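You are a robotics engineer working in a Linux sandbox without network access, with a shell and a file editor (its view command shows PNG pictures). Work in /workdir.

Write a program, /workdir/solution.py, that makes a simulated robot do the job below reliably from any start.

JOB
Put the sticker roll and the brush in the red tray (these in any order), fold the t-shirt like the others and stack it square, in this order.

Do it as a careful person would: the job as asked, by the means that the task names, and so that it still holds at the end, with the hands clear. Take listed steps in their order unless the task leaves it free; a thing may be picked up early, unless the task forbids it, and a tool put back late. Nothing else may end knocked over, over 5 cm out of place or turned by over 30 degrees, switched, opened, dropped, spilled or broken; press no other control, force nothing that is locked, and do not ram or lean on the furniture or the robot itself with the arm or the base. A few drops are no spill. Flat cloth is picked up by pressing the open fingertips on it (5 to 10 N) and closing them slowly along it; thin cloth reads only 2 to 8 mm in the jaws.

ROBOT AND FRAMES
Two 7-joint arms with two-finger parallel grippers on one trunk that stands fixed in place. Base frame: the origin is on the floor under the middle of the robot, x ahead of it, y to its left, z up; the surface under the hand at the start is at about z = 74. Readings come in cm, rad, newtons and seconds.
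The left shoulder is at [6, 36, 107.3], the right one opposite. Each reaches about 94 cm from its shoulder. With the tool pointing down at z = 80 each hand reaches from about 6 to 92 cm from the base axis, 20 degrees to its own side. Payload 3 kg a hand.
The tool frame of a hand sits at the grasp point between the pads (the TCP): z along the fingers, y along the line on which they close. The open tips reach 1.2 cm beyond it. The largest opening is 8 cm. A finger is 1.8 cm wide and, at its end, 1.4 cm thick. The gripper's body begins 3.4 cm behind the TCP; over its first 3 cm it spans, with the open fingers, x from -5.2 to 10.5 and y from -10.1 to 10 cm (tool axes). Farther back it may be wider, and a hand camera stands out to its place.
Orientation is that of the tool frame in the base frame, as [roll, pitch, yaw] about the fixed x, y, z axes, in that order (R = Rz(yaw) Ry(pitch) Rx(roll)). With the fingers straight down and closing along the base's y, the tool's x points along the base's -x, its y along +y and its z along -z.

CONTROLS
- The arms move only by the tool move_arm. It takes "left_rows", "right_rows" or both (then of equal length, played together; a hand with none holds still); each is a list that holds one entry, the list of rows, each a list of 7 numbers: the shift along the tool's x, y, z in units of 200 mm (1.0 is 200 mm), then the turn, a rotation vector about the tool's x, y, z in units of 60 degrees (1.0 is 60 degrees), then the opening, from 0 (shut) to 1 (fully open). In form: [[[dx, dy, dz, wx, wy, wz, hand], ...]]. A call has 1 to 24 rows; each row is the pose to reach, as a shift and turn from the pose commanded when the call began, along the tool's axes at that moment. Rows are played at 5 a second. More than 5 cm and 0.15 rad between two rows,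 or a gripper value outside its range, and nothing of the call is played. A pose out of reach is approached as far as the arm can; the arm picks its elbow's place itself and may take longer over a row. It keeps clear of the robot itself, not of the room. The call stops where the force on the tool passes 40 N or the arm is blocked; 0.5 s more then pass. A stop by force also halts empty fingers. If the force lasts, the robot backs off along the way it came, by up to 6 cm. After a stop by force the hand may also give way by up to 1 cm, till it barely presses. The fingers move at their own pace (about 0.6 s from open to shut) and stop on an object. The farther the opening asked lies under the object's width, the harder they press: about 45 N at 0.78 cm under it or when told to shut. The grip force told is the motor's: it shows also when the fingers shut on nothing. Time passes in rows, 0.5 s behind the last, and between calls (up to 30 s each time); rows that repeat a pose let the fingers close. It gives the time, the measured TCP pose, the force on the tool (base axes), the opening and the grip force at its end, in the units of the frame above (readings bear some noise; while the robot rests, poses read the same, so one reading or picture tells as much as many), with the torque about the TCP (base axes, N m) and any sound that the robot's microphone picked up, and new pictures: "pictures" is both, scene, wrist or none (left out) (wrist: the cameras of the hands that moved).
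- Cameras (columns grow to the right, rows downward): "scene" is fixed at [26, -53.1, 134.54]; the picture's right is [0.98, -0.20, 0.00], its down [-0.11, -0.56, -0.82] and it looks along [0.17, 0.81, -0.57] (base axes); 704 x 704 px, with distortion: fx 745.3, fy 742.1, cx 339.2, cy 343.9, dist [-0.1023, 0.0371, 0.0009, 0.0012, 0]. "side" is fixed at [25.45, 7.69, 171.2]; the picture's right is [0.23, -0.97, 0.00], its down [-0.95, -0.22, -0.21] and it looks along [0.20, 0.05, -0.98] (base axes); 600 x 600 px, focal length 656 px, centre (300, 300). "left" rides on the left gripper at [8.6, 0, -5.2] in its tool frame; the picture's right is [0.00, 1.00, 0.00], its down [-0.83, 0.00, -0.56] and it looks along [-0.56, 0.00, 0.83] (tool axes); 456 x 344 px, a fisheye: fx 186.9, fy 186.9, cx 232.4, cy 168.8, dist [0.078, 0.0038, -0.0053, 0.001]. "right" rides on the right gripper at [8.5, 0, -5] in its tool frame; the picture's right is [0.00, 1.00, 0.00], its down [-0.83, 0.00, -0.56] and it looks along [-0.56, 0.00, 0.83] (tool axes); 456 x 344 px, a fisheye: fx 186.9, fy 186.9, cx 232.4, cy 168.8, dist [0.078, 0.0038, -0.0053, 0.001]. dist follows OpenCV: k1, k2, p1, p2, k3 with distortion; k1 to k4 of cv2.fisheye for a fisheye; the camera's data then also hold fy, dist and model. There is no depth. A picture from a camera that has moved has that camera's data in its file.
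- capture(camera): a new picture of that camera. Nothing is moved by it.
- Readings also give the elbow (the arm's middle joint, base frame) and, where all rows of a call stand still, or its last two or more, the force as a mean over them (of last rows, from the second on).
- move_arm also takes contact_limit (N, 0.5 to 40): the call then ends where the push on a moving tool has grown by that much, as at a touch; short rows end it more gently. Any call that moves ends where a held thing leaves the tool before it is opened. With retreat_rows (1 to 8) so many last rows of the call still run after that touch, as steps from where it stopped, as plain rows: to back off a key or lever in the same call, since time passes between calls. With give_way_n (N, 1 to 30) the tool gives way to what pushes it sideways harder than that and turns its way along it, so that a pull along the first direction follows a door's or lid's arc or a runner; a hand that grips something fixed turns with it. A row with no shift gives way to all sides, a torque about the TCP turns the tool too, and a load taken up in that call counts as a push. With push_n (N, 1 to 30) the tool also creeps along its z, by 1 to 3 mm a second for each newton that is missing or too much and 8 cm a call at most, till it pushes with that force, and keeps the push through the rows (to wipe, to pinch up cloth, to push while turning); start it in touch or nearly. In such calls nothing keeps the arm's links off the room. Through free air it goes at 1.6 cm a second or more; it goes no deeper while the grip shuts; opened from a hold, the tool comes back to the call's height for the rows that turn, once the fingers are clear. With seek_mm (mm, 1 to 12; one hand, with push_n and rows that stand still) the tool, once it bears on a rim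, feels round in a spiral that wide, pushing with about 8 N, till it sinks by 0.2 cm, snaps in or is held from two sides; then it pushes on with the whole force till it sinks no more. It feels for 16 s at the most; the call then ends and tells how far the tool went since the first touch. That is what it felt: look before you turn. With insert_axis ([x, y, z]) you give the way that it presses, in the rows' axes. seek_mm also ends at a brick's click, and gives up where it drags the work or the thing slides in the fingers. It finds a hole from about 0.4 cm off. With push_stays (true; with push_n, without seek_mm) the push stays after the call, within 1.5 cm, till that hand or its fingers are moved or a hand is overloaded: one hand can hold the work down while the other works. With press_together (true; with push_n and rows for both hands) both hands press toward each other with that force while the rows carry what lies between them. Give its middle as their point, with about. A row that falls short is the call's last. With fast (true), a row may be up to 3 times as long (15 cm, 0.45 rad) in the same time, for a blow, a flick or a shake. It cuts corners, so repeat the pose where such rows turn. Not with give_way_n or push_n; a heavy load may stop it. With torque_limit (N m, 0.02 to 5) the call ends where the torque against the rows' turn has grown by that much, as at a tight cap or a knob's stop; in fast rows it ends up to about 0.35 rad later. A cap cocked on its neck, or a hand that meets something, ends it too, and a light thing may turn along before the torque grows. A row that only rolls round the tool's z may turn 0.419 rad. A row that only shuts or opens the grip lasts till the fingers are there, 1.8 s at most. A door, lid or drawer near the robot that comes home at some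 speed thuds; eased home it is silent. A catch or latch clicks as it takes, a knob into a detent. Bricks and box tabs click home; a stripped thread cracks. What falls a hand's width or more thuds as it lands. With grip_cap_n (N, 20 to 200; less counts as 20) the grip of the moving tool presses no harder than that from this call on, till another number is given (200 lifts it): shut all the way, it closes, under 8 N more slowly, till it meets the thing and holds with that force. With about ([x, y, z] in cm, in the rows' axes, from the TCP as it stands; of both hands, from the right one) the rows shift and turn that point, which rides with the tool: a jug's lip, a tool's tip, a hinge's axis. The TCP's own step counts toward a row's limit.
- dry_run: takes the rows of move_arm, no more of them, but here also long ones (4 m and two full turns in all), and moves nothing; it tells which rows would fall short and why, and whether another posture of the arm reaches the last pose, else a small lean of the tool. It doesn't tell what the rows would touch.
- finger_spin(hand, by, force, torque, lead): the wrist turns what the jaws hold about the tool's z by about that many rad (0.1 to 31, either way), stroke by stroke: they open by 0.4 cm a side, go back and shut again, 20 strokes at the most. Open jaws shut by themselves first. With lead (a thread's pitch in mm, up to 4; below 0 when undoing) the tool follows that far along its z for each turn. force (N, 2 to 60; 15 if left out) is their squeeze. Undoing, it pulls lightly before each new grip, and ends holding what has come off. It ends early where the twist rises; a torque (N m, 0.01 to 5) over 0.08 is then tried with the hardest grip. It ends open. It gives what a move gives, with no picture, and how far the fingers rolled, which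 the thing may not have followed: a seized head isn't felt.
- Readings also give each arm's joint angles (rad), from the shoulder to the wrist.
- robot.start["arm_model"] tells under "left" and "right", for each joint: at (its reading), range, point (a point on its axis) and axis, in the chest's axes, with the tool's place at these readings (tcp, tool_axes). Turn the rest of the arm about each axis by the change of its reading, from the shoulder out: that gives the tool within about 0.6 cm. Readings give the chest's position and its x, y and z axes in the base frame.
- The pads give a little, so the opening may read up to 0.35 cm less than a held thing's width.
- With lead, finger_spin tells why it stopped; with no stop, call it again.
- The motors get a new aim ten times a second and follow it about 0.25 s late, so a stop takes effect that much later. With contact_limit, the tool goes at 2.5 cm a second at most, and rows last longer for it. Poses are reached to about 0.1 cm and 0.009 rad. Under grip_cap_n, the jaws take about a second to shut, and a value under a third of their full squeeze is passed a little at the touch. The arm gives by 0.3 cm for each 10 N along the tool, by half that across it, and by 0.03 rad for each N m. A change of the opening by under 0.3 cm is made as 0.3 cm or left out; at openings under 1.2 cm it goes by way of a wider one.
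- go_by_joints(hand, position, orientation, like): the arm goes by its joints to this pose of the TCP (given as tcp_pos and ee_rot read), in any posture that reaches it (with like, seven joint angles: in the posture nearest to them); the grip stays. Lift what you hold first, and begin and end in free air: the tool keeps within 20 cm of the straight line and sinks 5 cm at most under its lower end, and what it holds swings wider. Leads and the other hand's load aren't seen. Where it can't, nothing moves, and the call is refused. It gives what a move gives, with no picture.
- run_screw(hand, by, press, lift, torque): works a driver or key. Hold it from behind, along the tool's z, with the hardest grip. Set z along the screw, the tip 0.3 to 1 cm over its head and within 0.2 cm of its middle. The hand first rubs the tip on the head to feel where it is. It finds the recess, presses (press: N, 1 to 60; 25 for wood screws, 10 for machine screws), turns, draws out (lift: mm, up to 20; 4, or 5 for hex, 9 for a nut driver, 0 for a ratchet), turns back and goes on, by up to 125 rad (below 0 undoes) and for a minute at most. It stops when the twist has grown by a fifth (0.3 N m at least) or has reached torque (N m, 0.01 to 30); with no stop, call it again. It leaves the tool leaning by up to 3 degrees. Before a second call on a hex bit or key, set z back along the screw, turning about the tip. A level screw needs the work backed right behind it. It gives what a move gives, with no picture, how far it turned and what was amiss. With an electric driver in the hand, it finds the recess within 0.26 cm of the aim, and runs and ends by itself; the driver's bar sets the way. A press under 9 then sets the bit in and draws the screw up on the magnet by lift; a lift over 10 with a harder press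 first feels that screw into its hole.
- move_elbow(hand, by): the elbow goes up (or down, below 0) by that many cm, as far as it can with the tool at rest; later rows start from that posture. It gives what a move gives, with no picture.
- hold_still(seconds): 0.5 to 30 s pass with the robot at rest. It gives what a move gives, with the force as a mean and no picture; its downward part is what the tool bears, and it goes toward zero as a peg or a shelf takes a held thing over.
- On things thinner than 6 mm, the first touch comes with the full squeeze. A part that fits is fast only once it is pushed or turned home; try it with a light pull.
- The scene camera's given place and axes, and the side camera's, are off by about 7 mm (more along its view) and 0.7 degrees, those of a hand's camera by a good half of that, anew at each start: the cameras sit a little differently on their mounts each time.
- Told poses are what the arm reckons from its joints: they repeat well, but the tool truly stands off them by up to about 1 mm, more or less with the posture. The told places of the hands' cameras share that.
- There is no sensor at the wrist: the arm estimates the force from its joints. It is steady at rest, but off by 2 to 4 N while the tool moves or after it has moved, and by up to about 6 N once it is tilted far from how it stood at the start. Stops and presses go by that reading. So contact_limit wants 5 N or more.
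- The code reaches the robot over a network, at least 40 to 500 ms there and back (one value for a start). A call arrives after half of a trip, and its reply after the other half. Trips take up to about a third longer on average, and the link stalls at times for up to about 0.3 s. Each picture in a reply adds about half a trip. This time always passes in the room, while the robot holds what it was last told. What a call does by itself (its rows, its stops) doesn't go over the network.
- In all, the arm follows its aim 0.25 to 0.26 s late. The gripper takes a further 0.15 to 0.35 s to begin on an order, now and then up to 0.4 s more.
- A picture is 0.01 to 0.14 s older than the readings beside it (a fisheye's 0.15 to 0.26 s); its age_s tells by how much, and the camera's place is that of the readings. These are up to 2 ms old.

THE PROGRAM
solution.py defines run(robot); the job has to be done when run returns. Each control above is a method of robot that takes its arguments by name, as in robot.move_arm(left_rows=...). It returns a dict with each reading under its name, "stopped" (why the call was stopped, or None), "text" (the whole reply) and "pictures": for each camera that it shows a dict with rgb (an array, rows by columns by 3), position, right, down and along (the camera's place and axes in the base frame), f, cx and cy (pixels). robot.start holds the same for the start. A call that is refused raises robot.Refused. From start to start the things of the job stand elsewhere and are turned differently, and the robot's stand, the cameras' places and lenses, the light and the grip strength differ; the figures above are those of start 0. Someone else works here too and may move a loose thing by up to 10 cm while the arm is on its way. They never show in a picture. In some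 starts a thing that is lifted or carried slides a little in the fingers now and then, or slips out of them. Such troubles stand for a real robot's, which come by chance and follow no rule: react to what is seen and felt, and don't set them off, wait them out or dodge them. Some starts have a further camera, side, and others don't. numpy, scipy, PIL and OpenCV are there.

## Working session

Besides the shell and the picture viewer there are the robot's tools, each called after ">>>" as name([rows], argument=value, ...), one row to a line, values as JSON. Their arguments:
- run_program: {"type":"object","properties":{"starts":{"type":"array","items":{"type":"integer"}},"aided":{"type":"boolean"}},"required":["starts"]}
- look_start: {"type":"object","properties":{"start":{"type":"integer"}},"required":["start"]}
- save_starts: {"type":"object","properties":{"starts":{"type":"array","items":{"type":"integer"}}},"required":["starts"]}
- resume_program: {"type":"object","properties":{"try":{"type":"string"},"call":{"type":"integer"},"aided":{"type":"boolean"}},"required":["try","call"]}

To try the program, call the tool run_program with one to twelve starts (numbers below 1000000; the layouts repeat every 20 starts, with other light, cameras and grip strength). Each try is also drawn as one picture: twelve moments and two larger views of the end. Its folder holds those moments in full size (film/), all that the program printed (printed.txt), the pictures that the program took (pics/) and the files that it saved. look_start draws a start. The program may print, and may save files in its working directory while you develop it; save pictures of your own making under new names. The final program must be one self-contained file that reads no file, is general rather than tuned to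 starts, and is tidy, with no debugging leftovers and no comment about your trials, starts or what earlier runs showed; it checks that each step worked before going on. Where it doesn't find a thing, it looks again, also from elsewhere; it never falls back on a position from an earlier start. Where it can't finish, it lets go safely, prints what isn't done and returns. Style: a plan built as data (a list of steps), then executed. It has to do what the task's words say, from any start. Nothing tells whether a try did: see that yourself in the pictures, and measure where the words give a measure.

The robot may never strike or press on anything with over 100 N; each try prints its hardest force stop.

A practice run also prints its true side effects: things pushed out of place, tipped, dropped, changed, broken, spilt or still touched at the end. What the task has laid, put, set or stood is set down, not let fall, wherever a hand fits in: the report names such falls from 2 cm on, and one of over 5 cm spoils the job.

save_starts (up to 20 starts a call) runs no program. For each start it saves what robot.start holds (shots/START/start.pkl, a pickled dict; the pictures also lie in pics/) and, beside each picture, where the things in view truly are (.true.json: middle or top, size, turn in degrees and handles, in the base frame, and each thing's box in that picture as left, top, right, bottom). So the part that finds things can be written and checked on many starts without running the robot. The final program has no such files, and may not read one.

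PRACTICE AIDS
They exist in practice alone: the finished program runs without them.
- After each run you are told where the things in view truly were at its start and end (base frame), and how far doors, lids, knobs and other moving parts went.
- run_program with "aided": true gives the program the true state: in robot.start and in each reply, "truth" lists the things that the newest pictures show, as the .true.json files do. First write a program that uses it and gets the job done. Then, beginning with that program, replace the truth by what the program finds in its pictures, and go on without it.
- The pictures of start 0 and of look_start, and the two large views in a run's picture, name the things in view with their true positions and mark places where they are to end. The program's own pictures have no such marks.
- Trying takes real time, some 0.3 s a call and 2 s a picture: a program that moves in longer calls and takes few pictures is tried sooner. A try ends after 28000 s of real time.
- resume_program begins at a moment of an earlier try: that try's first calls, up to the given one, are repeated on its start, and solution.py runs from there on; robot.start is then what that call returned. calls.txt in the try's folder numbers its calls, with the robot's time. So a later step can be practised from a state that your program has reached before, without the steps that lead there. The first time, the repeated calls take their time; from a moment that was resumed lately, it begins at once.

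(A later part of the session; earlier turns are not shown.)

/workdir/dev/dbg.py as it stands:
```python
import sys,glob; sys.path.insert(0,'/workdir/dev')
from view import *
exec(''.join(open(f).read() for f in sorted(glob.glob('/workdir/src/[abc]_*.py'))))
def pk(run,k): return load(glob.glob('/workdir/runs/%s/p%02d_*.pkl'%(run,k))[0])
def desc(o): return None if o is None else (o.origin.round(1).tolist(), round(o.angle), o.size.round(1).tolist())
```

>>> run_program(starts=[338,339,340,341,342,343,344,346,347,352,355,356])

```text
start 338: the program ran to its end; ended at 369 s after 199 calls; force stops 0; side effects: none; picture: runs/055_start338/film.png
truly, at the start (base frame, cm): sticker roll middle [58.7, 12.9, 75.5], turned -162.0 degrees; red tray top [43.0, 13.0, 74.4], turned 90.0 degrees; brush middle [56.7, 21.5, 75.2], turned -14.0 degrees; teal t-shirt middle [60.9, -23.0, 74.2], its own corners (two of the hem, then the upper outer ends) [[34.9, -41.2, 74.2], [34.9, -4.8, 74.3], [73.6, 4.5, 74.3], [73.6, -50.5, 74.3]], the middle of its top edge [83.3, -23.0, 74.2], 100% lying open; red tray middle [43.0, 13.0, 75.5], turned -90.0 degrees; folded teal t-shirt middle [52.2, -63.1, 77.1], turned -97.0 degrees; folded teal t-shirt middle [53.1, -63.5, 75.0], turned -100.0 degrees
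truly, at the end (base frame, cm): sticker roll middle [42.9, 16.9, 75.9], turned 173.0 degrees; red tray top [43.0, 13.0, 74.4], turned 90.0 degrees; brush middle [42.9, 9.8, 75.6], turned 1.0 degrees; teal t-shirt middle [51.5, -63.0, 79.1], its own corners (two of the hem, then the upper outer ends) [[63.9, -59.1, 79.1], [62.6, -69.2, 79.0], [55.2, -58.5, 79.5], [53.5, -69.1, 79.1]], the middle of its top edge [63.3, -64.5, 78.9], 29% lying open; red tray middle [43.0, 13.0, 75.5], turned -90.0 degrees; folded teal t-shirt middle [52.1, -63.1, 77.1], turned -98.0 degrees; folded teal t-shirt middle [53.1, -63.5, 75.0], turned -100.0 degrees; box lid middle [91.0, 29.0, 84.2], turned -86.0 degrees
Trying to put the sticker roll in the tray: the arm was stopped (stopped in row 5 (left hand): the held thing left the tool; the commanded pose is now the measured one)
Done

start 339: the program ran to its end; ended at 365 s after 176 calls; force stops 0; side effects: none; picture: runs/055_start339/film.png
truly, at the start (base frame, cm): sticker roll middle [49.4, 16.4, 75.5], turned 40.0 degrees; red tray top [33.0, 23.0, 74.4], turned 90.0 degrees; brush middle [60.6, 23.5, 75.2], turned 156.0 degrees; teal t-shirt middle [50.9, -13.0, 74.2], its own corners (two of the hem, then the upper outer ends) [[24.9, -31.2, 74.2], [24.9, 5.2, 74.3], [63.6, 14.5, 74.3], [63.6, -40.4, 74.3]], the middle of its top edge [73.3, -13.0, 74.2], 100% lying open; red tray middle [33.0, 23.0, 75.5], turned -90.0 degrees; box lid middle [81.0, 39.0, 84.2], turned -86.0 degrees; shoe box middle [81.0, 39.0, 79.8], turned -86.0 degrees
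truly, at the end (base frame, cm): sticker roll middle [33.1, 25.6, 75.9], turned 19.0 degrees; red tray top [33.0, 23.0, 74.4], turned 90.0 degrees; brush middle [33.1, 19.9, 75.6], turned -180.0 degrees; teal t-shirt middle [38.9, -53.2, 79.1], its own corners (two of the hem, then the upper outer ends) [[49.9, -46.0, 79.1], [52.3, -56.3, 78.8], [40.5, -47.0, 79.5], [41.9, -58.8, 79.1]], the middle of its top edge [50.6, -51.7, 79.0], 28% lying open; red tray middle [33.0, 23.0, 75.5], turned -90.0 degrees; folded teal t-shirt middle [39.2, -52.8, 77.1], turned -79.0 degrees; folded teal t-shirt middle [40.4, -51.5, 75.0], turned -82.0 degrees; box lid middle [81.0, 39.0, 84.2], turned -86.0 degrees; shoe box middle [81.0, 39.0, 79.8], turned -86.0 degrees
Done

start 340: the program ran to its end; ended at 364 s after 178 calls; force stops 0; side effects: none; picture: runs/055_start340/film.png
truly, at the start (base frame, cm): sticker roll middle [52.0, 18.7, 75.5], turned 73.0 degrees; red tray top [38.0, 28.0, 74.4], turned 90.0 degrees; brush middle [54.4, 41.1, 75.2], turned -155.0 degrees; teal t-shirt middle [55.9, -8.0, 74.2], its own corners (two of the hem, then the upper outer ends) [[29.9, -26.2, 74.2], [29.9, 10.2, 74.3], [68.6, 19.5, 74.3], [68.6, -35.5, 74.3]], the middle of its top edge [78.3, -8.0, 74.2], 100% lying open; red tray middle [38.0, 28.0, 75.5], turned -90.0 degrees; box lid middle [86.0, 44.0, 84.2], turned -86.0 degrees
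truly, at the end (base frame, cm): sticker roll middle [38.1, 32.1, 75.9], turned 53.0 degrees; red tray top [38.0, 28.0, 74.4], turned 90.0 degrees; brush middle [37.9, 25.1, 75.6], turned 179.0 degrees; teal t-shirt middle [42.4, -48.7, 79.1], its own corners (two of the hem, then the upper outer ends) [[54.6, -43.0, 78.5], [55.1, -54.3, 77.9], [45.9, -43.6, 79.5], [45.1, -54.4, 79.1]], the middle of its top edge [54.0, -49.4, 78.7], 29% lying open; folded teal t-shirt middle [41.9, -47.9, 77.1], turned -90.0 degrees; red tray middle [38.0, 28.0, 75.5], turned -90.0 degrees; folded teal t-shirt middle [43.4, -47.6, 75.0], turned -92.0 degrees; box lid middle [86.0, 44.0, 84.2], turned -86.0 degrees
Done

start 341: the program ran to its end; ended at 347 s after 177 calls; force stops 0; side effects: none; picture: runs/055_start341/film.png
truly, at the start (base frame, cm): sticker roll middle [58.7, 4.5, 75.5], turned 97.0 degrees; red tray top [43.0, 13.0, 74.4], turned 90.0 degrees; brush middle [59.5, 21.5, 75.2], turned -55.0 degrees; teal t-shirt middle [60.9, -23.0, 74.2], its own corners (two of the hem, then the upper outer ends) [[34.9, -41.2, 74.2], [34.9, -4.8, 74.3], [73.6, 4.5, 74.3], [73.6, -50.4, 74.3]], the middle of its top edge [83.3, -23.0, 74.2], 100% lying open; red tray middle [43.0, 13.0, 75.5], turned -90.0 degrees; box lid middle [91.0, 29.0, 84.2], turned -86.0 degrees; folded teal t-shirt middle [48.6, -61.2, 77.1], turned -97.0 degrees
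truly, at the end (base frame, cm): sticker roll middle [42.7, 10.0, 75.9], turned 76.0 degrees; red tray top [43.0, 13.0, 74.4], turned 90.0 degrees; brush middle [42.7, 15.8, 75.6], turned 0.0 degrees; teal t-shirt middle [48.2, -60.6, 79.1], its own corners (two of the hem, then the upper outer ends) [[60.9, -57.2, 79.0], [59.7, -66.3, 78.6], [51.1, -54.6, 79.6], [49.6, -66.5, 79.1]], the middle of its top edge [59.9, -61.4, 79.5], 28% lying open; red tray middle [43.0, 13.0, 75.5], turned -90.0 degrees; folded teal t-shirt middle [48.5, -61.2, 77.1], turned -98.0 degrees; folded teal t-shirt middle [49.6, -61.6, 75.0], turned -100.0 degrees; box lid middle [91.0, 29.0, 84.2], turned -86.0 degrees
Done

start 342: the program ran to its end; ended at 368 s after 178 calls; force stops 0; side effects: none; picture: runs/055_start342/film.png
truly, at the start (base frame, cm): sticker roll middle [59.9, 9.0, 75.5], turned 88.0 degrees; red tray top [43.0, 13.0, 74.4], turned 90.0 degrees; brush middle [64.0, 18.9, 75.2], turned 26.0 degrees; teal t-shirt middle [60.9, -23.0, 74.2], its own corners (two of the hem, then the upper outer ends) [[34.9, -41.2, 74.2], [34.9, -4.8, 74.3], [73.6, 4.5, 74.3], [73.6, -50.5, 74.3]], the middle of its top edge [83.3, -23.0, 74.2], 100% lying open; red tray middle [43.0, 13.0, 75.5], turned -90.0 degrees; box lid middle [91.0, 29.0, 84.2], turned -86.0 degrees; folded teal t-shirt middle [51.9, -65.7, 77.1], turned -97.0 degrees; folded teal t-shirt middle [52.9, -66.1, 75.0], turned -100.0 degrees; shoe box middle [91.0, 29.0, 79.8], turned -86.0 degrees
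truly, at the end (base frame, cm): sticker roll middle [42.6, 16.7, 75.9], turned 69.0 degrees; red tray top [43.0, 13.0, 74.4], turned 90.0 degrees; brush middle [42.8, 10.0, 75.6], turned 0.0 degrees; teal t-shirt middle [51.6, -65.0, 79.1], its own corners (two of the hem, then the upper outer ends) [[65.0, -59.3, 78.9], [64.2, -70.1, 78.9], [54.5, -59.2, 79.4], [52.9, -70.8, 79.1]], the middle of its top edge [63.2, -65.3, 78.9], 29% lying open; red tray middle [43.0, 13.0, 75.5], turned -90.0 degrees; folded teal t-shirt middle [51.8, -65.7, 77.1], turned -97.0 degrees; folded teal t-shirt middle [52.9, -66.1, 75.0], turned -100.0 degrees; box lid middle [91.0, 29.0, 84.2], turned -86.0 degrees
Done

start 343: the program ran to its end; ended at 325 s after 175 calls; force stops 0; side effects: none; picture: runs/055_start343/film.png
truly, at the start (base frame, cm): sticker roll middle [58.1, 14.9, 75.5], turned 82.0 degrees; red tray top [43.0, 18.0, 74.4], turned 90.0 degrees; brush middle [74.8, 15.4, 75.2], turned -83.0 degrees; teal t-shirt middle [60.9, -18.0, 74.2], its own corners (two of the hem, then the upper outer ends) [[34.9, -36.2, 74.2], [34.9, 0.2, 74.3], [73.6, 9.5, 74.3], [73.6, -45.5, 74.3]], the middle of its top edge [83.3, -18.0, 74.2], 100% lying open; red tray middle [43.0, 18.0, 75.5], turned -90.0 degrees; box lid middle [91.0, 34.0, 84.2], turned -86.0 degrees; shoe box middle [91.0, 34.0, 79.8], turned -86.0 degrees; folded teal t-shirt middle [46.3, -50.6, 77.1], turned -92.0 degrees; folded teal t-shirt middle [47.2, -50.4, 75.0], turned -94.0 degrees
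truly, at the end (base frame, cm): sticker roll middle [43.2, 21.5, 75.9], turned 61.0 degrees; red tray top [43.0, 18.0, 74.4], turned 90.0 degrees; brush middle [43.0, 14.9, 75.6], turned -179.0 degrees; teal t-shirt middle [45.1, -49.8, 79.1], its own corners (two of the hem, then the upper outer ends) [[56.9, -44.9, 79.0], [57.3, -54.2, 79.1], [46.8, -43.1, 79.5], [47.1, -55.2, 79.0]], the middle of its top edge [56.9, -49.8, 78.9], 28% lying open; red tray middle [43.0, 18.0, 75.5], turned -90.0 degrees; folded teal t-shirt middle [45.9, -50.5, 77.1], turned -92.0 degrees; folded teal t-shirt middle [47.2, -50.4, 75.0], turned -94.0 degrees; box lid middle [91.0, 34.0, 84.2], turned -86.0 degrees
Done

start 344: the program ran to its end; ended at 369 s after 182 calls; force stops 0; side effects: none; picture: runs/055_start344/film.png
truly, at the start (base frame, cm): sticker roll middle [56.6, 7.9, 75.5], turned 106.0 degrees; red tray top [43.0, 13.0, 74.4], turned 90.0 degrees; brush middle [59.9, 25.4, 75.2], turned 149.0 degrees; teal t-shirt middle [60.9, -23.0, 74.2], its own corners (two of the hem, then the upper outer ends) [[34.9, -41.2, 74.2], [34.9, -4.8, 74.3], [73.6, 4.5, 74.3], [73.6, -50.4, 74.3]], the middle of its top edge [83.3, -23.0, 74.2], 100% lying open; red tray middle [43.0, 13.0, 75.5], turned -90.0 degrees
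truly, at the end (base frame, cm): sticker roll middle [43.0, 17.0, 75.9], turned 85.0 degrees; red tray top [43.0, 13.0, 74.4], turned 90.0 degrees; brush middle [43.0, 10.2, 75.6], turned -180.0 degrees; teal t-shirt middle [51.9, -65.8, 79.1], its own corners (two of the hem, then the upper outer ends) [[61.0, -56.5, 79.1], [65.0, -65.7, 79.1], [51.0, -59.2, 79.7], [56.6, -69.9, 79.1]], the middle of its top edge [62.7, -61.4, 78.9], 28% lying open; red tray middle [43.0, 13.0, 75.5], turned -90.0 degrees; folded teal t-shirt middle [53.2, -66.0, 77.1], turned -68.0 degrees; folded teal t-shirt middle [54.0, -65.0, 75.0], turned -71.0 degrees; box lid middle [91.0, 29.0, 84.2], turned -86.0 degrees
Done

start 346: the program ran to its end; ended at 352 s after 191 calls; force stops 0; side effects: none; picture: runs/055_start346/film.png
truly, at the start (base frame, cm): sticker roll middle [53.6, 15.4, 75.5], turned 80.0 degrees; red tray top [38.0, 28.0, 74.4], turned 90.0 degrees; brush middle [62.7, 35.1, 75.2], turned -139.0 degrees; teal t-shirt middle [55.9, -8.0, 74.2], its own corners (two of the hem, then the upper outer ends) [[29.9, -26.2, 74.2], [29.9, 10.2, 74.3], [68.6, 19.5, 74.3], [68.6, -35.4, 74.3]], the middle of its top edge [78.3, -8.0, 74.2], 100% lying open; red tray middle [38.0, 28.0, 75.5], turned -90.0 degrees; folded teal t-shirt middle [44.1, -44.3, 77.1], turned -89.0 degrees; box lid middle [86.0, 44.0, 84.2], turned -86.0 degrees; folded teal t-shirt middle [45.0, -43.9, 75.0], turned -91.0 degrees
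truly, at the end (base frame, cm): sticker roll middle [38.1, 32.1, 75.9], turned 60.0 degrees; red tray top [38.0, 28.0, 74.4], turned 90.0 degrees; brush middle [37.9, 24.9, 75.6], turned 180.0 degrees; teal t-shirt middle [43.6, -43.7, 79.1], its own corners (two of the hem, then the upper outer ends) [[55.3, -38.3, 79.2], [56.6, -47.6, 79.0], [46.8, -38.2, 79.6], [47.5, -48.7, 79.1]], the middle of its top edge [55.3, -43.4, 79.0], 28% lying open; folded teal t-shirt middle [43.9, -44.3, 77.1], turned -89.0 degrees; folded teal t-shirt middle [44.9, -43.9, 75.0], turned -91.0 degrees; red tray middle [38.0, 28.0, 75.5], turned -90.0 degrees; box lid middle [86.0, 44.0, 84.2], turned -86.0 degrees
Trying to put the brush in the tray: the brush is not in the fingers
Done

start 347: the program ran to its end; ended at 338 s after 177 calls; force stops 0; side effects: none; picture: runs/055_start347/film.png
truly, at the start (base frame, cm): sticker roll middle [60.4, 18.7, 75.5], turned -51.0 degrees; red tray top [38.0, 23.0, 74.4], turned 90.0 degrees; brush middle [65.0, 30.4, 75.2], turned 111.0 degrees; teal t-shirt middle [55.9, -13.0, 74.2], its own corners (two of the hem, then the upper outer ends) [[29.9, -31.2, 74.2], [29.9, 5.2, 74.3], [68.6, 14.5, 74.3], [68.6, -40.4, 74.3]], the middle of its top edge [78.3, -13.0, 74.2], 100% lying open; red tray middle [38.0, 23.0, 75.5], turned -90.0 degrees; box lid middle [86.0, 39.0, 84.2], turned -86.0 degrees; shoe box middle [86.0, 39.0, 79.8], turned -86.0 degrees
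truly, at the end (base frame, cm): sticker roll middle [38.2, 20.6, 75.9], turned -72.0 degrees; red tray top [38.0, 23.0, 74.4], turned 90.0 degrees; brush middle [38.3, 26.1, 75.6], turned 179.0 degrees; teal t-shirt middle [52.0, -56.4, 79.1], its own corners (two of the hem, then the upper outer ends) [[61.2, -46.9, 78.9], [65.1, -55.0, 79.1], [51.6, -49.6, 79.5], [56.5, -61.0, 79.2]], the middle of its top edge [62.7, -51.4, 79.4], 28% lying open; red tray middle [38.0, 23.0, 75.5], turned -90.0 degrees; folded teal t-shirt middle [52.3, -56.1, 77.1], turned -64.0 degrees; folded teal t-shirt middle [53.0, -55.2, 75.0], turned -66.0 degrees; box lid middle [86.0, 39.0, 84.2], turned -86.0 degrees
Done

start 352: the program ran to its end; ended at 341 s after 176 calls; force stops 0; side effects: none; picture: runs/055_start352/film.png
truly, at the start (base frame, cm): sticker roll middle [51.2, 10.7, 75.5], turned 172.0 degrees; red tray top [33.0, 13.0, 74.4], turned 90.0 degrees; brush middle [46.0, 20.5, 75.2], turned -118.0 degrees; teal t-shirt middle [50.9, -23.0, 74.2], its own corners (two of the hem, then the upper outer ends) [[24.9, -41.2, 74.2], [24.9, -4.8, 74.3], [63.6, 4.5, 74.3], [63.6, -50.5, 74.3]], the middle of its top edge [73.3, -23.0, 74.2], 100% lying open; box lid middle [81.0, 29.0, 84.2], turned -86.0 degrees; shoe box middle [81.0, 29.0, 79.8], turned -86.0 degrees; red tray middle [33.0, 13.0, 75.5], turned -90.0 degrees
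truly, at the end (base frame, cm): sticker roll middle [33.0, 17.1, 75.9], turned 152.0 degrees; red tray top [33.0, 13.0, 74.4], turned 90.0 degrees; brush middle [33.4, 9.9, 75.6], turned 0.0 degrees; teal t-shirt middle [41.4, -63.1, 79.1], its own corners (two of the hem, then the upper outer ends) [[53.8, -58.6, 78.9], [54.3, -66.6, 79.0], [43.4, -56.9, 79.5], [43.9, -68.6, 79.1]], the middle of its top edge [53.1, -62.8, 79.0], 28% lying open; red tray middle [33.0, 13.0, 75.5], turned -90.0 degrees; box lid middle [81.0, 29.0, 84.2], turned -86.0 degrees; folded teal t-shirt middle [42.7, -63.4, 75.0], turned -91.0 degrees; shoe box middle [81.0, 29.0, 79.8], turned -86.0 degrees
Done

start 355: the program ran to its end; ended at 347 s after 179 calls; force stops 0; side effects: none; picture: runs/055_start355/film.png
truly, at the start (base frame, cm): sticker roll middle [51.8, 13.8, 75.5], turned 76.0 degrees; red tray top [33.0, 18.0, 74.4], turned 90.0 degrees; brush middle [49.1, 23.6, 75.2], turned -79.0 degrees; teal t-shirt middle [50.9, -18.0, 74.2], its own corners (two of the hem, then the upper outer ends) [[24.9, -36.2, 74.2], [24.9, 0.2, 74.3], [63.6, 9.5, 74.3], [63.6, -45.4, 74.3]], the middle of its top edge [73.3, -18.0, 74.2], 100% lying open; red tray middle [33.0, 18.0, 75.5], turned -90.0 degrees; box lid middle [81.0, 34.0, 84.2], turned -86.0 degrees; shoe box middle [81.0, 34.0, 79.8], turned -86.0 degrees
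truly, at the end (base frame, cm): sticker roll middle [33.2, 20.8, 75.9], turned 56.0 degrees; red tray top [33.0, 18.0, 74.4], turned 90.0 degrees; brush middle [33.4, 15.1, 75.6], turned -1.0 degrees; teal t-shirt middle [40.0, -60.0, 79.1], its own corners (two of the hem, then the upper outer ends) [[52.4, -57.4, 79.1], [52.3, -65.8, 78.9], [42.9, -54.4, 79.5], [41.1, -66.6, 79.1]], the middle of its top edge [51.8, -61.3, 79.2], 28% lying open; red tray middle [33.0, 18.0, 75.5], turned -90.0 degrees; folded teal t-shirt middle [40.1, -60.0, 77.1], turned -98.0 degrees; folded teal t-shirt middle [41.1, -60.4, 75.0], turned -101.0 degrees; box lid middle [81.0, 34.0, 84.2], turned -86.0 degrees; shoe box middle [81.0, 34.0, 79.8], turned -86.0 degrees
Done

start 356: the program ran to its end; ended at 375 s after 184 calls; force stops 0; side effects: none; picture: runs/055_start356/film.png
truly, at the start (base frame, cm): sticker roll middle [55.2, 2.1, 75.5], turned 109.0 degrees; red tray top [43.0, 13.0, 74.4], turned 90.0 degrees; brush middle [64.2, 23.7, 75.2], turned 21.0 degrees; teal t-shirt middle [60.9, -23.0, 74.2], its own corners (two of the hem, then the upper outer ends) [[34.9, -41.2, 74.2], [34.9, -4.8, 74.3], [73.6, 4.5, 74.3], [73.6, -50.4, 74.3]], the middle of its top edge [83.3, -23.0, 74.2], 100% lying open; box lid middle [91.0, 29.0, 84.2], turned -86.0 degrees; red tray middle [43.0, 13.0, 75.5], turned -90.0 degrees; shoe box middle [91.0, 29.0, 79.8], turned -86.0 degrees; folded teal t-shirt middle [50.8, -65.0, 77.1], turned -64.0 degrees; folded teal t-shirt middle [51.5, -64.2, 75.0], turned -66.0 degrees
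truly, at the end (base frame, cm): sticker roll middle [43.2, 17.1, 75.9], turned 89.0 degrees; red tray top [43.0, 13.0, 74.4], turned 90.0 degrees; brush middle [43.1, 10.0, 75.6], turned 0.0 degrees; teal t-shirt middle [49.8, -64.1, 79.0], its own corners (two of the hem, then the upper outer ends) [[57.8, -51.8, 78.8], [63.1, -62.1, 79.0], [48.5, -58.3, 79.5], [54.6, -67.9, 79.1]], the middle of its top edge [60.1, -59.1, 78.8], 29% lying open; red tray middle [43.0, 13.0, 75.5], turned -90.0 degrees; folded teal t-shirt middle [51.5, -64.2, 75.0], turned -66.0 degrees; box lid middle [91.0, 29.0, 84.2], turned -86.0 degrees
Done
```

```bash
cd /workdir && python3 dev/fin.py 055 "338:52.1,-63.1,-98 339:39.2,-52.8,-79 340:41.9,-47.9,-90 341:48.5,-61.2,-98 342:51.8,-65.7,-97 343:45.9,-50.5,-92 344:53.2,-66.0,-68 346:43.9,-44.3,-89 347:52.3,-56.1,-64 352:41.8,-63.8,-89 355:40.1,-60.0,-98 356:50.8,-65.0,-64"
```

```text
338 beyond pile: collar 0.7 fold 0.0 left 0.6 right 0.2 | outline 25.1 x 22.3 turned -0.4 fill 0.90 | collar off -0.4 | creased 6
339 beyond pile: collar 0.7 fold -0.0 left -0.0 right 0.8 | outline 25.1 x 22.3 turned -0.0 fill 0.90 | collar off -1.2 | creased 8
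340 beyond pile: collar 1.1 fold -0.7 left -0.1 right 1.3 | outline 24.8 x 22.7 turned 0.0 fill 0.90 | collar off -1.1 | creased 6
341 beyond pile: collar 1.1 fold -0.1 left 1.2 right -0.5 | outline 25.0 x 21.5 turned 3.9 fill 0.92 | collar off 1.3 | creased 7
342 beyond pile: collar 1.3 fold -0.2 left 1.6 right -0.3 | outline 25.1 x 22.0 turned 4.6 fill 0.91 | collar off 1.6 | creased 7
343 beyond pile: collar 0.9 fold 1.0 left 1.2 right -0.6 | outline 25.5 x 21.6 turned 3.7 fill 0.91 | collar off 1.4 | creased 6
344 beyond pile: collar 0.1 fold 0.6 left 1.0 right -0.4 | outline 25.0 x 22.1 turned 1.2 fill 0.90 | collar off -0.3 | creased 8
346 beyond pile: collar 0.7 fold 0.1 left 1.1 right -0.7 | outline 25.0 x 21.8 turned 1.5 fill 0.91 | collar off 1.0 | creased 9
347 beyond pile: collar 0.9 fold 0.2 left -0.2 right -0.0 | outline 25.4 x 21.3 turned -0.5 fill 0.91 | collar off -0.1 | creased 7
352 beyond pile: collar 0.9 fold 0.0 left 1.1 right -0.7 | outline 25.2 x 21.6 turned 1.5 fill 0.92 | collar off 0.9 | creased 7
355 beyond pile: collar 1.2 fold -0.2 left 0.2 right -0.3 | outline 25.3 x 21.0 turned 1.3 fill 0.92 | collar off 0.4 | creased 7
356 beyond pile: collar 0.7 fold -0.2 left 2.0 right -0.8 | outline 24.6 x 22.5 turned 2.5 fill 0.92 | collar off 0.7 | creased 6
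```

View /workdir/v/a.jpg

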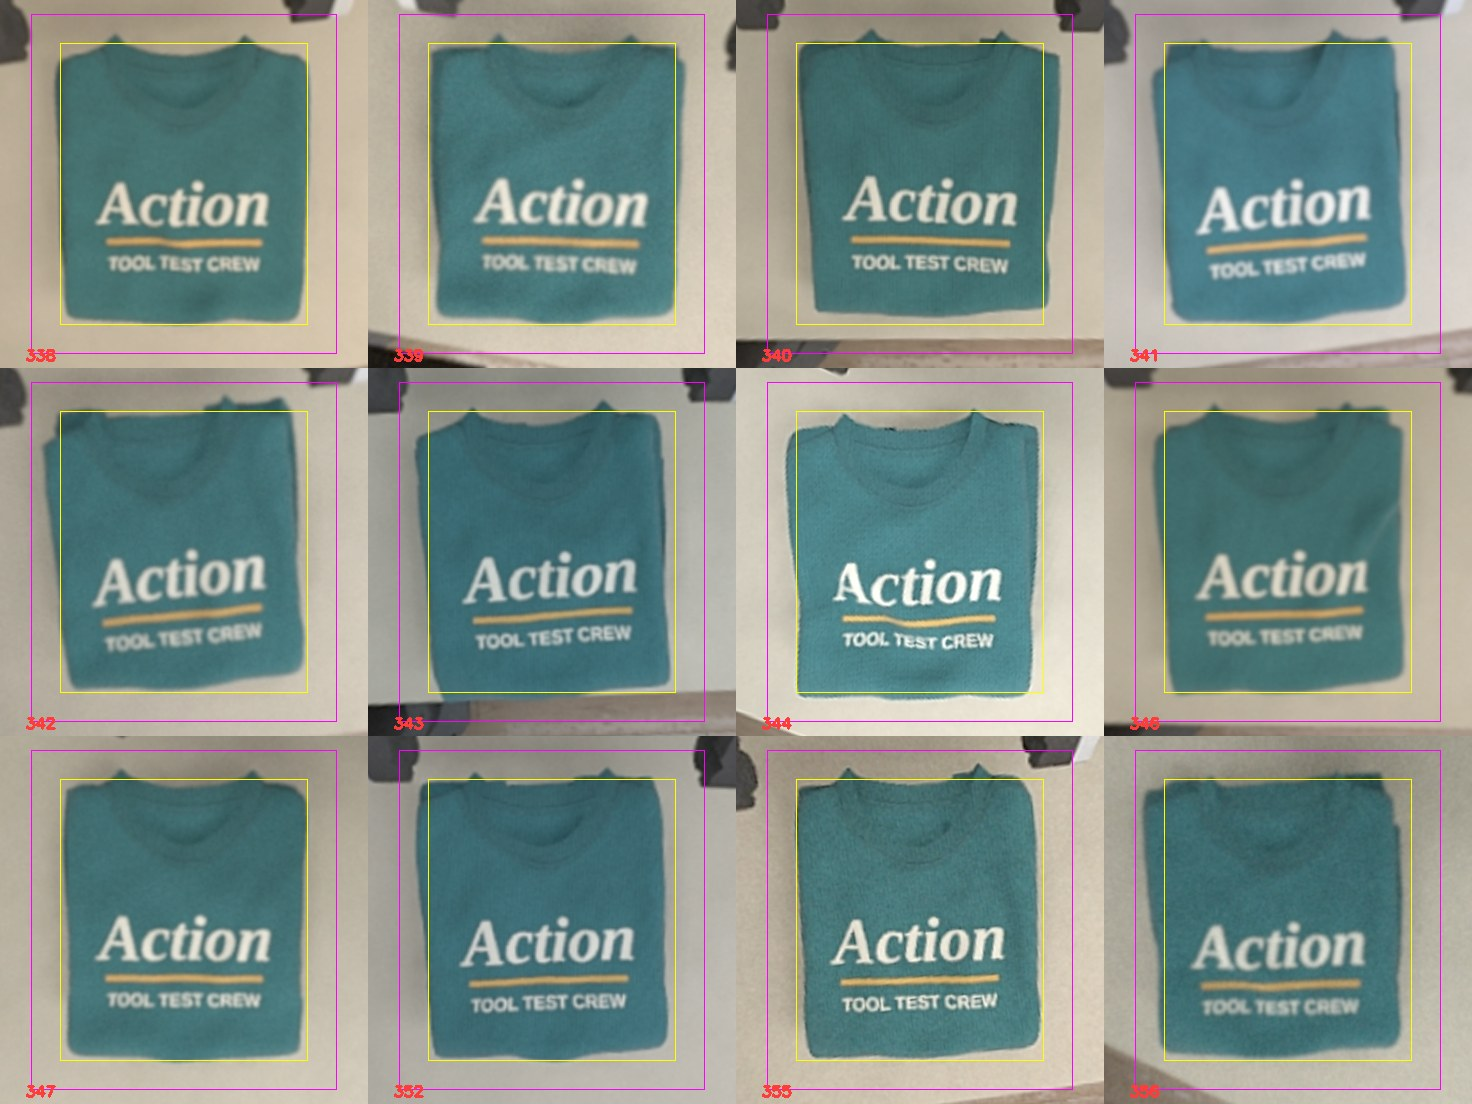

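>>> run_program(starts=[365,366,367,368,369,370,371,372,373,374,376,377])

```text
start 365: the program ran to its end; ended at 340 s after 176 calls; force stops 0; side effects: none; picture: runs/056_start365/film.png
truly, at the start (base frame, cm): sticker roll middle [65.5, 8.5, 75.5], turned -83.0 degrees; red tray top [38.0, 13.0, 74.4], turned 90.0 degrees; brush middle [53.2, 7.6, 75.2], turned 74.0 degrees; teal t-shirt middle [55.9, -23.0, 74.2], its own corners (two of the hem, then the upper outer ends) [[29.9, -41.2, 74.2], [29.9, -4.8, 74.3], [68.6, 4.5, 74.3], [68.6, -50.4, 74.3]], the middle of its top edge [78.3, -23.0, 74.2], 100% lying open; red tray middle [38.0, 13.0, 75.5], turned -90.0 degrees; box lid middle [86.0, 29.0, 84.2], turned -86.0 degrees; shoe box middle [86.0, 29.0, 79.8], turned -86.0 degrees
truly, at the end (base frame, cm): sticker roll middle [38.1, 17.1, 75.9], turned -103.0 degrees; red tray top [38.0, 13.0, 74.4], turned 90.0 degrees; brush middle [38.1, 10.1, 75.6], turned -180.0 degrees; teal t-shirt middle [47.3, -65.2, 79.1], its own corners (two of the hem, then the upper outer ends) [[59.5, -60.3, 78.8], [60.3, -68.1, 79.1], [49.0, -59.2, 79.5], [49.6, -70.4, 79.1]], the middle of its top edge [58.9, -65.4, 79.5], 28% lying open; red tray middle [38.0, 13.0, 75.5], turned -90.0 degrees; folded teal t-shirt middle [47.4, -64.8, 77.1], turned -84.0 degrees; folded teal t-shirt middle [49.0, -63.8, 75.0], turned -86.0 degrees; box lid middle [86.0, 29.0, 84.2], turned -86.0 degrees; shoe box middle [86.0, 29.0, 79.8], turned -86.0 degrees
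Done

start 366: the program ran to its end; ended at 411 s after 199 calls; force stops 0; side effects: none; picture: runs/056_start366/film.png
truly, at the start (base frame, cm): sticker roll middle [53.6, 15.4, 75.5], turned 80.0 degrees; red tray top [38.0, 28.0, 74.4], turned 90.0 degrees; brush middle [62.7, 35.1, 75.2], turned -139.0 degrees; teal t-shirt middle [55.9, -8.0, 74.2], its own corners (two of the hem, then the upper outer ends) [[29.9, -26.2, 74.2], [29.9, 10.2, 74.3], [68.6, 19.5, 74.3], [68.6, -35.4, 74.3]], the middle of its top edge [78.3, -8.0, 74.2], 100% lying open; red tray middle [38.0, 28.0, 75.5], turned -90.0 degrees; box lid middle [86.0, 44.0, 84.2], turned -86.0 degrees
truly, at the end (base frame, cm): sticker roll middle [38.0, 32.2, 75.9], turned 60.0 degrees; red tray top [38.0, 28.0, 74.4], turned 90.0 degrees; brush middle [37.6, 25.1, 75.6], turned -180.0 degrees; teal t-shirt middle [43.6, -44.6, 79.1], its own corners (two of the hem, then the upper outer ends) [[56.2, -38.0, 79.1], [56.0, -49.1, 79.1], [46.9, -39.8, 79.2], [45.6, -50.4, 79.1]], the middle of its top edge [55.2, -44.3, 78.9], 29% lying open; red tray middle [38.0, 28.0, 75.5], turned -90.0 degrees; box lid middle [86.0, 44.0, 84.2], turned -86.0 degrees
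Trying to put the brush in the tray: the hand meets something on its way down
Done

start 367: the program ran to its end; ended at 338 s after 178 calls; force stops 0; side effects: none; picture: runs/056_start367/film.png
truly, at the start (base frame, cm): sticker roll middle [60.5, 18.6, 75.5], turned -51.0 degrees; red tray top [38.0, 23.0, 74.4], turned 90.0 degrees; brush middle [65.0, 30.4, 75.2], turned 111.0 degrees; teal t-shirt middle [55.9, -13.0, 74.2], its own corners (two of the hem, then the upper outer ends) [[29.9, -31.2, 74.2], [29.9, 5.2, 74.3], [68.6, 14.5, 74.3], [68.6, -40.5, 74.3]], the middle of its top edge [78.3, -13.0, 74.2], 100% lying open; red tray middle [38.0, 23.0, 75.5], turned -90.0 degrees; box lid middle [86.0, 39.0, 84.2], turned -86.0 degrees
truly, at the end (base frame, cm): sticker roll middle [37.9, 20.0, 75.9], turned -72.0 degrees; red tray top [38.0, 23.0, 74.4], turned 90.0 degrees; brush middle [38.1, 25.9, 75.6], turned 179.0 degrees; teal t-shirt middle [51.8, -56.2, 79.1], its own corners (two of the hem, then the upper outer ends) [[61.1, -47.1, 78.3], [65.0, -54.5, 78.7], [50.9, -49.4, 79.5], [55.8, -60.7, 79.1]], the middle of its top edge [62.5, -51.9, 79.3], 27% lying open; red tray middle [38.0, 23.0, 75.5], turned -90.0 degrees; folded teal t-shirt middle [51.5, -56.4, 77.1], turned -65.0 degrees; folded teal t-shirt middle [52.8, -55.3, 75.0], turned -67.0 degrees; box lid middle [86.0, 39.0, 84.2], turned -86.0 degrees
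Done

start 368: the program ran to its end; ended at 400 s after 199 calls; force stops 0; side effects: none; picture: runs/056_start368/film.png
truly, at the start (base frame, cm): sticker roll middle [64.2, 17.0, 75.5], turned 45.0 degrees; red tray top [43.0, 18.0, 74.4], turned 90.0 degrees; brush middle [65.8, 30.6, 75.2], turned -131.0 degrees; teal t-shirt middle [60.9, -18.0, 74.2], its own corners (two of the hem, then the upper outer ends) [[34.9, -36.2, 74.2], [34.9, 0.2, 74.3], [73.6, 9.5, 74.3], [73.6, -45.4, 74.3]], the middle of its top edge [83.3, -18.0, 74.2], 100% lying open; red tray middle [43.0, 18.0, 75.5], turned -90.0 degrees; box lid middle [91.0, 34.0, 84.2], turned -86.0 degrees; shoe box middle [91.0, 34.0, 79.8], turned -86.0 degrees
truly, at the end (base frame, cm): sticker roll middle [43.0, 22.2, 75.9], turned 24.0 degrees; red tray top [43.0, 18.0, 74.4], turned 90.0 degrees; brush middle [43.2, 14.8, 75.6], turned 180.0 degrees; teal t-shirt middle [53.0, -57.7, 79.1], its own corners (two of the hem, then the upper outer ends) [[64.8, -49.4, 79.1], [66.3, -60.5, 78.9], [55.5, -51.7, 79.5], [56.4, -63.1, 79.1]], the middle of its top edge [63.7, -56.1, 78.8], 29% lying open; red tray middle [43.0, 18.0, 75.5], turned -90.0 degrees; folded teal t-shirt middle [53.4, -58.2, 77.1], turned -87.0 degrees; folded teal t-shirt middle [54.6, -57.6, 75.0], turned -89.0 degrees; box lid middle [91.0, 34.0, 84.2], turned -86.0 degrees
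Done

start 369: the program ran to its end; ended at 368 s after 192 calls; force stops 0; side effects: none; picture: runs/056_start369/film.png
truly, at the start (base frame, cm): sticker roll middle [36.0, 33.6, 75.5], turned 97.0 degrees; red tray top [33.0, 18.0, 74.4], turned 90.0 degrees; brush middle [55.9, 21.9, 75.2], turned 162.0 degrees; teal t-shirt middle [50.9, -18.0, 74.2], its own corners (two of the hem, then the upper outer ends) [[24.9, -36.2, 74.2], [24.9, 0.2, 74.3], [63.6, 9.5, 74.3], [63.6, -45.4, 74.3]], the middle of its top edge [73.3, -18.0, 74.2], 100% lying open; red tray middle [33.0, 18.0, 75.5], turned -90.0 degrees; box lid middle [81.0, 34.0, 84.2], turned -86.0 degrees; shoe box middle [81.0, 34.0, 79.8], turned -86.0 degrees
truly, at the end (base frame, cm): sticker roll middle [32.9, 20.4, 75.9], turned 77.0 degrees; red tray top [33.0, 18.0, 74.4], turned 90.0 degrees; brush middle [33.1, 14.9, 75.6], turned -180.0 degrees; teal t-shirt middle [37.6, -57.3, 79.1], its own corners (two of the hem, then the upper outer ends) [[48.8, -50.6, 78.9], [50.6, -58.7, 78.7], [39.3, -51.0, 79.5], [40.8, -62.6, 79.1]], the middle of its top edge [49.2, -55.8, 78.9], 28% lying open; red tray middle [33.0, 18.0, 75.5], turned -90.0 degrees; folded teal t-shirt middle [39.0, -56.9, 75.0], turned -84.0 degrees; box lid middle [81.0, 34.0, 84.2], turned -86.0 degrees; shoe box middle [81.0, 34.0, 79.8], turned -86.0 degrees
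Trying to put the brush in the tray: the brush is not in the fingers
Done

start 370: the program ran to its end; ended at 335 s after 178 calls; force stops 0; side effects: none; picture: runs/056_start370/film.png
truly, at the start (base frame, cm): sticker roll middle [42.2, 23.0, 75.5], turned 29.0 degrees; red tray top [48.8, 38.5, 74.4], turned 79.0 degrees; brush middle [63.7, 34.6, 75.2], turned 157.0 degrees; teal t-shirt middle [60.9, -8.0, 74.2], its own corners (two of the hem, then the upper outer ends) [[34.9, -26.2, 74.2], [34.9, 10.2, 74.3], [73.6, 19.5, 74.3], [73.6, -35.5, 74.3]], the middle of its top edge [83.3, -8.0, 74.2], 100% lying open; red tray middle [48.8, 38.5, 75.5], turned -101.0 degrees
truly, at the end (base frame, cm): sticker roll middle [49.6, 42.3, 75.9], turned -1.0 degrees; red tray top [48.8, 38.5, 74.4], turned 79.0 degrees; brush middle [48.4, 35.6, 75.6], turned 169.0 degrees; teal t-shirt middle [56.6, -49.4, 79.1], its own corners (two of the hem, then the upper outer ends) [[68.8, -44.4, 78.2], [69.0, -54.4, 78.4], [59.9, -44.3, 79.5], [60.1, -54.6, 79.3]], the middle of its top edge [68.0, -49.6, 79.5], 28% lying open; folded teal t-shirt middle [55.9, -49.9, 77.1], turned -90.0 degrees; red tray middle [48.8, 38.5, 75.5], turned -101.0 degrees
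Done

start 371: the program ran to its end; ended at 379 s after 177 calls; force stops 0; side effects: none; picture: runs/056_start371/film.png
truly, at the start (base frame, cm): sticker roll middle [51.6, 15.4, 75.5], turned 71.0 degrees; red tray top [33.0, 23.0, 74.4], turned 90.0 degrees; brush middle [48.0, 24.9, 75.2], turned -17.0 degrees; teal t-shirt middle [50.9, -13.0, 74.2], its own corners (two of the hem, then the upper outer ends) [[24.9, -31.2, 74.2], [24.9, 5.2, 74.3], [63.6, 14.5, 74.3], [63.6, -40.4, 74.3]], the middle of its top edge [73.3, -13.0, 74.2], 100% lying open; red tray middle [33.0, 23.0, 75.5], turned -90.0 degrees; box lid middle [81.0, 39.0, 84.2], turned -86.0 degrees; shoe box middle [81.0, 39.0, 79.8], turned -86.0 degrees
truly, at the end (base frame, cm): sticker roll middle [32.9, 25.4, 75.9], turned 51.0 degrees; red tray top [33.0, 23.0, 74.4], turned 90.0 degrees; brush middle [33.1, 19.8, 75.6], turned 1.0 degrees; teal t-shirt middle [37.1, -53.3, 79.2], its own corners (two of the hem, then the upper outer ends) [[48.8, -44.7, 78.6], [49.9, -59.3, 79.7], [39.3, -47.8, 79.1], [38.7, -57.8, 79.2]], the middle of its top edge [48.4, -52.1, 79.7], 29% lying open; red tray middle [33.0, 23.0, 75.5], turned -90.0 degrees; folded teal t-shirt middle [36.8, -52.9, 77.1], turned -85.0 degrees; folded teal t-shirt middle [38.4, -52.0, 75.0], turned -87.0 degrees; box lid middle [81.0, 39.0, 84.2], turned -86.0 degrees; shoe box middle [81.0, 39.0, 79.8], turned -86.0 degrees
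Done

start 372: the program ran to its end; ended at 353 s after 175 calls; force stops 0; side effects: none; picture: runs/056_start372/film.png
truly, at the start (base frame, cm): sticker roll middle [51.1, 10.7, 75.5], turned 172.0 degrees; red tray top [33.0, 13.0, 74.4], turned 90.0 degrees; brush middle [46.0, 20.5, 75.2], turned -118.0 degrees; teal t-shirt middle [50.9, -23.0, 74.2], its own corners (two of the hem, then the upper outer ends) [[24.9, -41.2, 74.2], [24.9, -4.8, 74.3], [63.6, 4.5, 74.3], [63.6, -50.4, 74.3]], the middle of its top edge [73.3, -23.0, 74.2], 100% lying open; box lid middle [81.0, 29.0, 84.2], turned -86.0 degrees; red tray middle [33.0, 13.0, 75.5], turned -90.0 degrees; shoe box middle [81.0, 29.0, 79.8], turned -86.0 degrees
truly, at the end (base frame, cm): sticker roll middle [33.2, 17.1, 75.9], turned 152.0 degrees; red tray top [33.0, 13.0, 74.4], turned 90.0 degrees; brush middle [33.5, 10.0, 75.6], turned 1.0 degrees; teal t-shirt middle [41.1, -63.9, 79.1], its own corners (two of the hem, then the upper outer ends) [[53.5, -58.8, 78.8], [53.6, -67.3, 79.2], [43.7, -58.0, 79.6], [43.1, -69.4, 79.1]], the middle of its top edge [52.8, -64.4, 78.9], 28% lying open; red tray middle [33.0, 13.0, 75.5], turned -90.0 degrees; box lid middle [81.0, 29.0, 84.2], turned -86.0 degrees; folded teal t-shirt middle [41.7, -63.8, 77.1], turned -89.0 degrees; folded teal t-shirt middle [42.7, -63.3, 75.0], turned -91.0 degrees; shoe box middle [81.0, 29.0, 79.8], turned -86.0 degrees
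Done

start 373: the program ran to its end; ended at 411 s after 190 calls; force stops 1, the hardest at 40 N; side effects: none; picture: runs/056_start373/film.png
truly, at the start (base frame, cm): sticker roll middle [49.3, 17.7, 75.5], turned 119.0 degrees; red tray top [33.0, 23.0, 74.4], turned 90.0 degrees; brush middle [49.7, 35.6, 75.2], turned 87.0 degrees; teal t-shirt middle [50.9, -13.0, 74.2], its own corners (two of the hem, then the upper outer ends) [[24.9, -31.2, 74.2], [24.9, 5.2, 74.3], [63.6, 14.5, 74.3], [63.6, -40.5, 74.3]], the middle of its top edge [73.3, -13.0, 74.2], 100% lying open; red tray middle [33.0, 23.0, 75.5], turned -90.0 degrees
truly, at the end (base frame, cm): sticker roll middle [33.1, 25.5, 75.9], turned 99.0 degrees; red tray top [33.0, 23.0, 74.4], turned 90.0 degrees; brush middle [33.1, 19.9, 75.6], turned -180.0 degrees; teal t-shirt middle [45.9, -56.7, 79.2], its own corners (two of the hem, then the upper outer ends) [[57.4, -51.5, 78.8], [58.6, -57.9, 78.9], [47.4, -50.7, 79.5], [50.2, -62.1, 79.1]], the middle of its top edge [57.4, -54.8, 79.5], 27% lying open; red tray middle [33.0, 23.0, 75.5], turned -90.0 degrees; folded teal t-shirt middle [45.5, -56.8, 77.1], turned -81.0 degrees; folded teal t-shirt middle [47.6, -55.5, 75.0], turned -83.0 degrees; box lid middle [81.0, 39.0, 84.2], turned -86.0 degrees; shoe box middle [81.0, 39.0, 79.8], turned -86.0 degrees
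Trying to put the brush in the tray: the brush is not in the fingers
Done

start 374: the program ran to its end; ended at 409 s after 188 calls; force stops 0; side effects: none; picture: runs/056_start374/film.png
truly, at the start (base frame, cm): sticker roll middle [62.6, 15.5, 75.5], turned -146.0 degrees; red tray top [36.5, 17.7, 74.4], turned 2.0 degrees; brush middle [52.8, 9.6, 75.2], turned 4.0 degrees; teal t-shirt middle [50.9, -23.0, 74.2], its own corners (two of the hem, then the upper outer ends) [[24.9, -41.2, 74.2], [24.9, -4.8, 74.3], [63.6, 4.5, 74.3], [63.6, -50.4, 74.3]], the middle of its top edge [73.3, -23.0, 74.2], 100% lying open; box lid middle [81.0, 29.0, 84.2], turned -86.0 degrees; shoe box middle [81.0, 29.0, 79.8], turned -86.0 degrees; red tray middle [36.5, 17.7, 75.5], turned -178.0 degrees
truly, at the end (base frame, cm): sticker roll middle [39.7, 18.0, 75.9], turned -133.0 degrees; red tray top [36.5, 17.7, 74.4], turned 2.0 degrees; brush middle [33.4, 17.9, 75.6], turned -88.0 degrees; teal t-shirt middle [43.9, -63.7, 79.2], its own corners (two of the hem, then the upper outer ends) [[55.8, -59.7, 78.8], [56.5, -68.3, 78.6], [46.8, -58.0, 79.5], [45.6, -68.5, 79.0]], the middle of its top edge [55.4, -65.1, 79.1], 27% lying open; red tray middle [36.5, 17.7, 75.5], turned -178.0 degrees; box lid middle [81.0, 29.0, 84.2], turned -86.0 degrees; folded teal t-shirt middle [44.0, -64.1, 77.1], turned -93.0 degrees; folded teal t-shirt middle [45.5, -64.2, 75.0], turned -96.0 degrees; shoe box middle [81.0, 29.0, 79.8], turned -86.0 degrees
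Done

start 376: the program ran to its end; ended at 366 s after 184 calls; force stops 0; side effects: none; picture: runs/056_start376/film.png
truly, at the start (base frame, cm): sticker roll middle [55.2, 2.1, 75.5], turned 109.0 degrees; red tray top [43.0, 13.0, 74.4], turned 90.0 degrees; brush middle [64.2, 23.7, 75.2], turned 21.0 degrees; teal t-shirt middle [60.9, -23.0, 74.2], its own corners (two of the hem, then the upper outer ends) [[34.9, -41.2, 74.2], [34.9, -4.8, 74.3], [73.6, 4.5, 74.3], [73.6, -50.4, 74.3]], the middle of its top edge [83.3, -23.0, 74.2], 100% lying open; red tray middle [43.0, 13.0, 75.5], turned -90.0 degrees; folded teal t-shirt middle [50.8, -65.0, 77.1], turned -64.0 degrees; folded teal t-shirt middle [51.5, -64.2, 75.0], turned -66.0 degrees; box lid middle [91.0, 29.0, 84.2], turned -86.0 degrees
truly, at the end (base frame, cm): sticker roll middle [42.9, 9.8, 75.9], turned 89.0 degrees; red tray top [43.0, 13.0, 74.4], turned 90.0 degrees; brush middle [43.0, 15.9, 75.6], turned 0.0 degrees; teal t-shirt middle [49.9, -65.2, 79.1], its own corners (two of the hem, then the upper outer ends) [[58.0, -55.1, 79.1], [62.9, -64.1, 79.1], [48.8, -58.8, 79.7], [55.8, -69.1, 79.1]], the middle of its top edge [60.0, -59.5, 78.9], 28% lying open; red tray middle [43.0, 13.0, 75.5], turned -90.0 degrees; folded teal t-shirt middle [50.7, -65.0, 77.1], turned -64.0 degrees; folded teal t-shirt middle [51.5, -64.2, 75.0], turned -66.0 degrees; box lid middle [91.0, 29.0, 84.2], turned -86.0 degrees
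Done

start 377: the program ran to its end; ended at 384 s after 171 calls; force stops 0; side effects: none; picture: runs/056_start377/film.png
truly, at the start (base frame, cm): sticker roll middle [60.1, 15.3, 75.5], turned 63.0 degrees; red tray top [43.0, 23.0, 74.4], turned 90.0 degrees; brush middle [62.5, 25.3, 75.2], turned 26.0 degrees; teal t-shirt middle [60.9, -13.0, 74.2], its own corners (two of the hem, then the upper outer ends) [[34.9, -31.2, 74.2], [34.9, 5.2, 74.3], [73.6, 14.5, 74.3], [73.6, -40.5, 74.3]], the middle of its top edge [83.3, -13.0, 74.2], 100% lying open; red tray middle [43.0, 23.0, 75.5], turned -90.0 degrees
truly, at the end (base frame, cm): sticker roll middle [42.9, 20.4, 75.9], turned 43.0 degrees; red tray top [43.0, 23.0, 74.4], turned 90.0 degrees; brush middle [42.9, 26.2, 75.6], turned 0.0 degrees; teal t-shirt middle [56.7, -56.6, 79.1], its own corners (two of the hem, then the upper outer ends) [[65.6, -47.9, 79.1], [69.5, -55.9, 79.1], [58.4, -50.8, 79.9], [61.6, -60.6, 79.1]], the middle of its top edge [67.9, -52.6, 78.8], 28% lying open; red tray middle [43.0, 23.0, 75.5], turned -90.0 degrees; folded teal t-shirt middle [56.5, -56.0, 77.1], turned -66.0 degrees; folded teal t-shirt middle [57.8, -55.0, 75.0], turned -68.0 degrees
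Done
```

```bash
cd /workdir && python3 dev/fin.py 056 "365:47.4,-64.8,-84 366:44.1,-44.3,-89 367:51.5,-56.4,-65 368:53.4,-58.2,-87 369:37.9,-58.0,-82 370:55.9,-49.9,-90 371:36.8,-52.9,-85 372:41.7,-63.8,-89 373:45.5,-56.8,-81 374:44.0,-64.1,-93 376:50.7,-65.0,-64 377:56.5,-56.0,-66"
```

```text
365 beyond pile: collar 1.2 fold -0.5 left -0.4 right 1.0 | outline 24.8 x 21.8 turned -4.2 fill 0.92 | collar off -1.3 | creased 13
366 beyond pile: collar 0.5 fold -0.1 left 0.6 right 0.8 | outline 24.8 x 22.8 turned -1.0 fill 0.90 | collar off 0.2 | creased 17
367 beyond pile: collar 1.1 fold -0.7 left -0.4 right -0.1 | outline 24.7 x 21.0 turned 0.4 fill 0.91 | collar off -0.5 | creased 12
368 beyond pile: collar 0.9 fold 0.4 left 1.6 right -0.1 | outline 24.6 x 21.9 turned 5.2 fill 0.93 | collar off 1.7 | creased 21
369 beyond pile: collar 1.0 fold -0.0 left 1.1 right -0.8 | outline 25.3 x 21.7 turned 0.4 fill 0.90 | collar off 0.5 | creased 9
370 beyond pile: collar 1.3 fold -1.1 left 0.8 right -0.5 | outline 24.5 x 21.9 turned 1.7 fill 0.91 | collar off -0.1 | creased 5
371 beyond pile: collar 1.3 fold -0.7 left 0.8 right 0.9 | outline 24.7 x 23.2 turned 3.1 fill 0.89 | collar off -0.7 | creased 9
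372 beyond pile: collar 0.4 fold -0.0 left -0.1 right 0.4 | outline 24.6 x 21.7 turned -1.8 fill 0.92 | collar off -1.0 | creased 9
373 beyond pile: collar 1.5 fold -0.7 left -0.1 right -0.2 | outline 25.2 x 21.2 turned 0.5 fill 0.91 | collar off -0.2 | creased 10
374 beyond pile: collar 0.8 fold -0.1 left 0.1 right -0.2 | outline 25.0 x 21.4 turned 0.5 fill 0.90 | collar off 0.2 | creased 16
376 beyond pile: collar 0.5 fold 0.5 left 0.6 right -0.2 | outline 25.2 x 21.9 turned 2.5 fill 0.89 | collar off -0.2 | creased 10
377 beyond pile: collar 1.1 fold -0.2 left -0.5 right 1.0 | outline 25.3 x 22.1 turned -0.5 fill 0.90 | collar off -1.4 | creased 12
```

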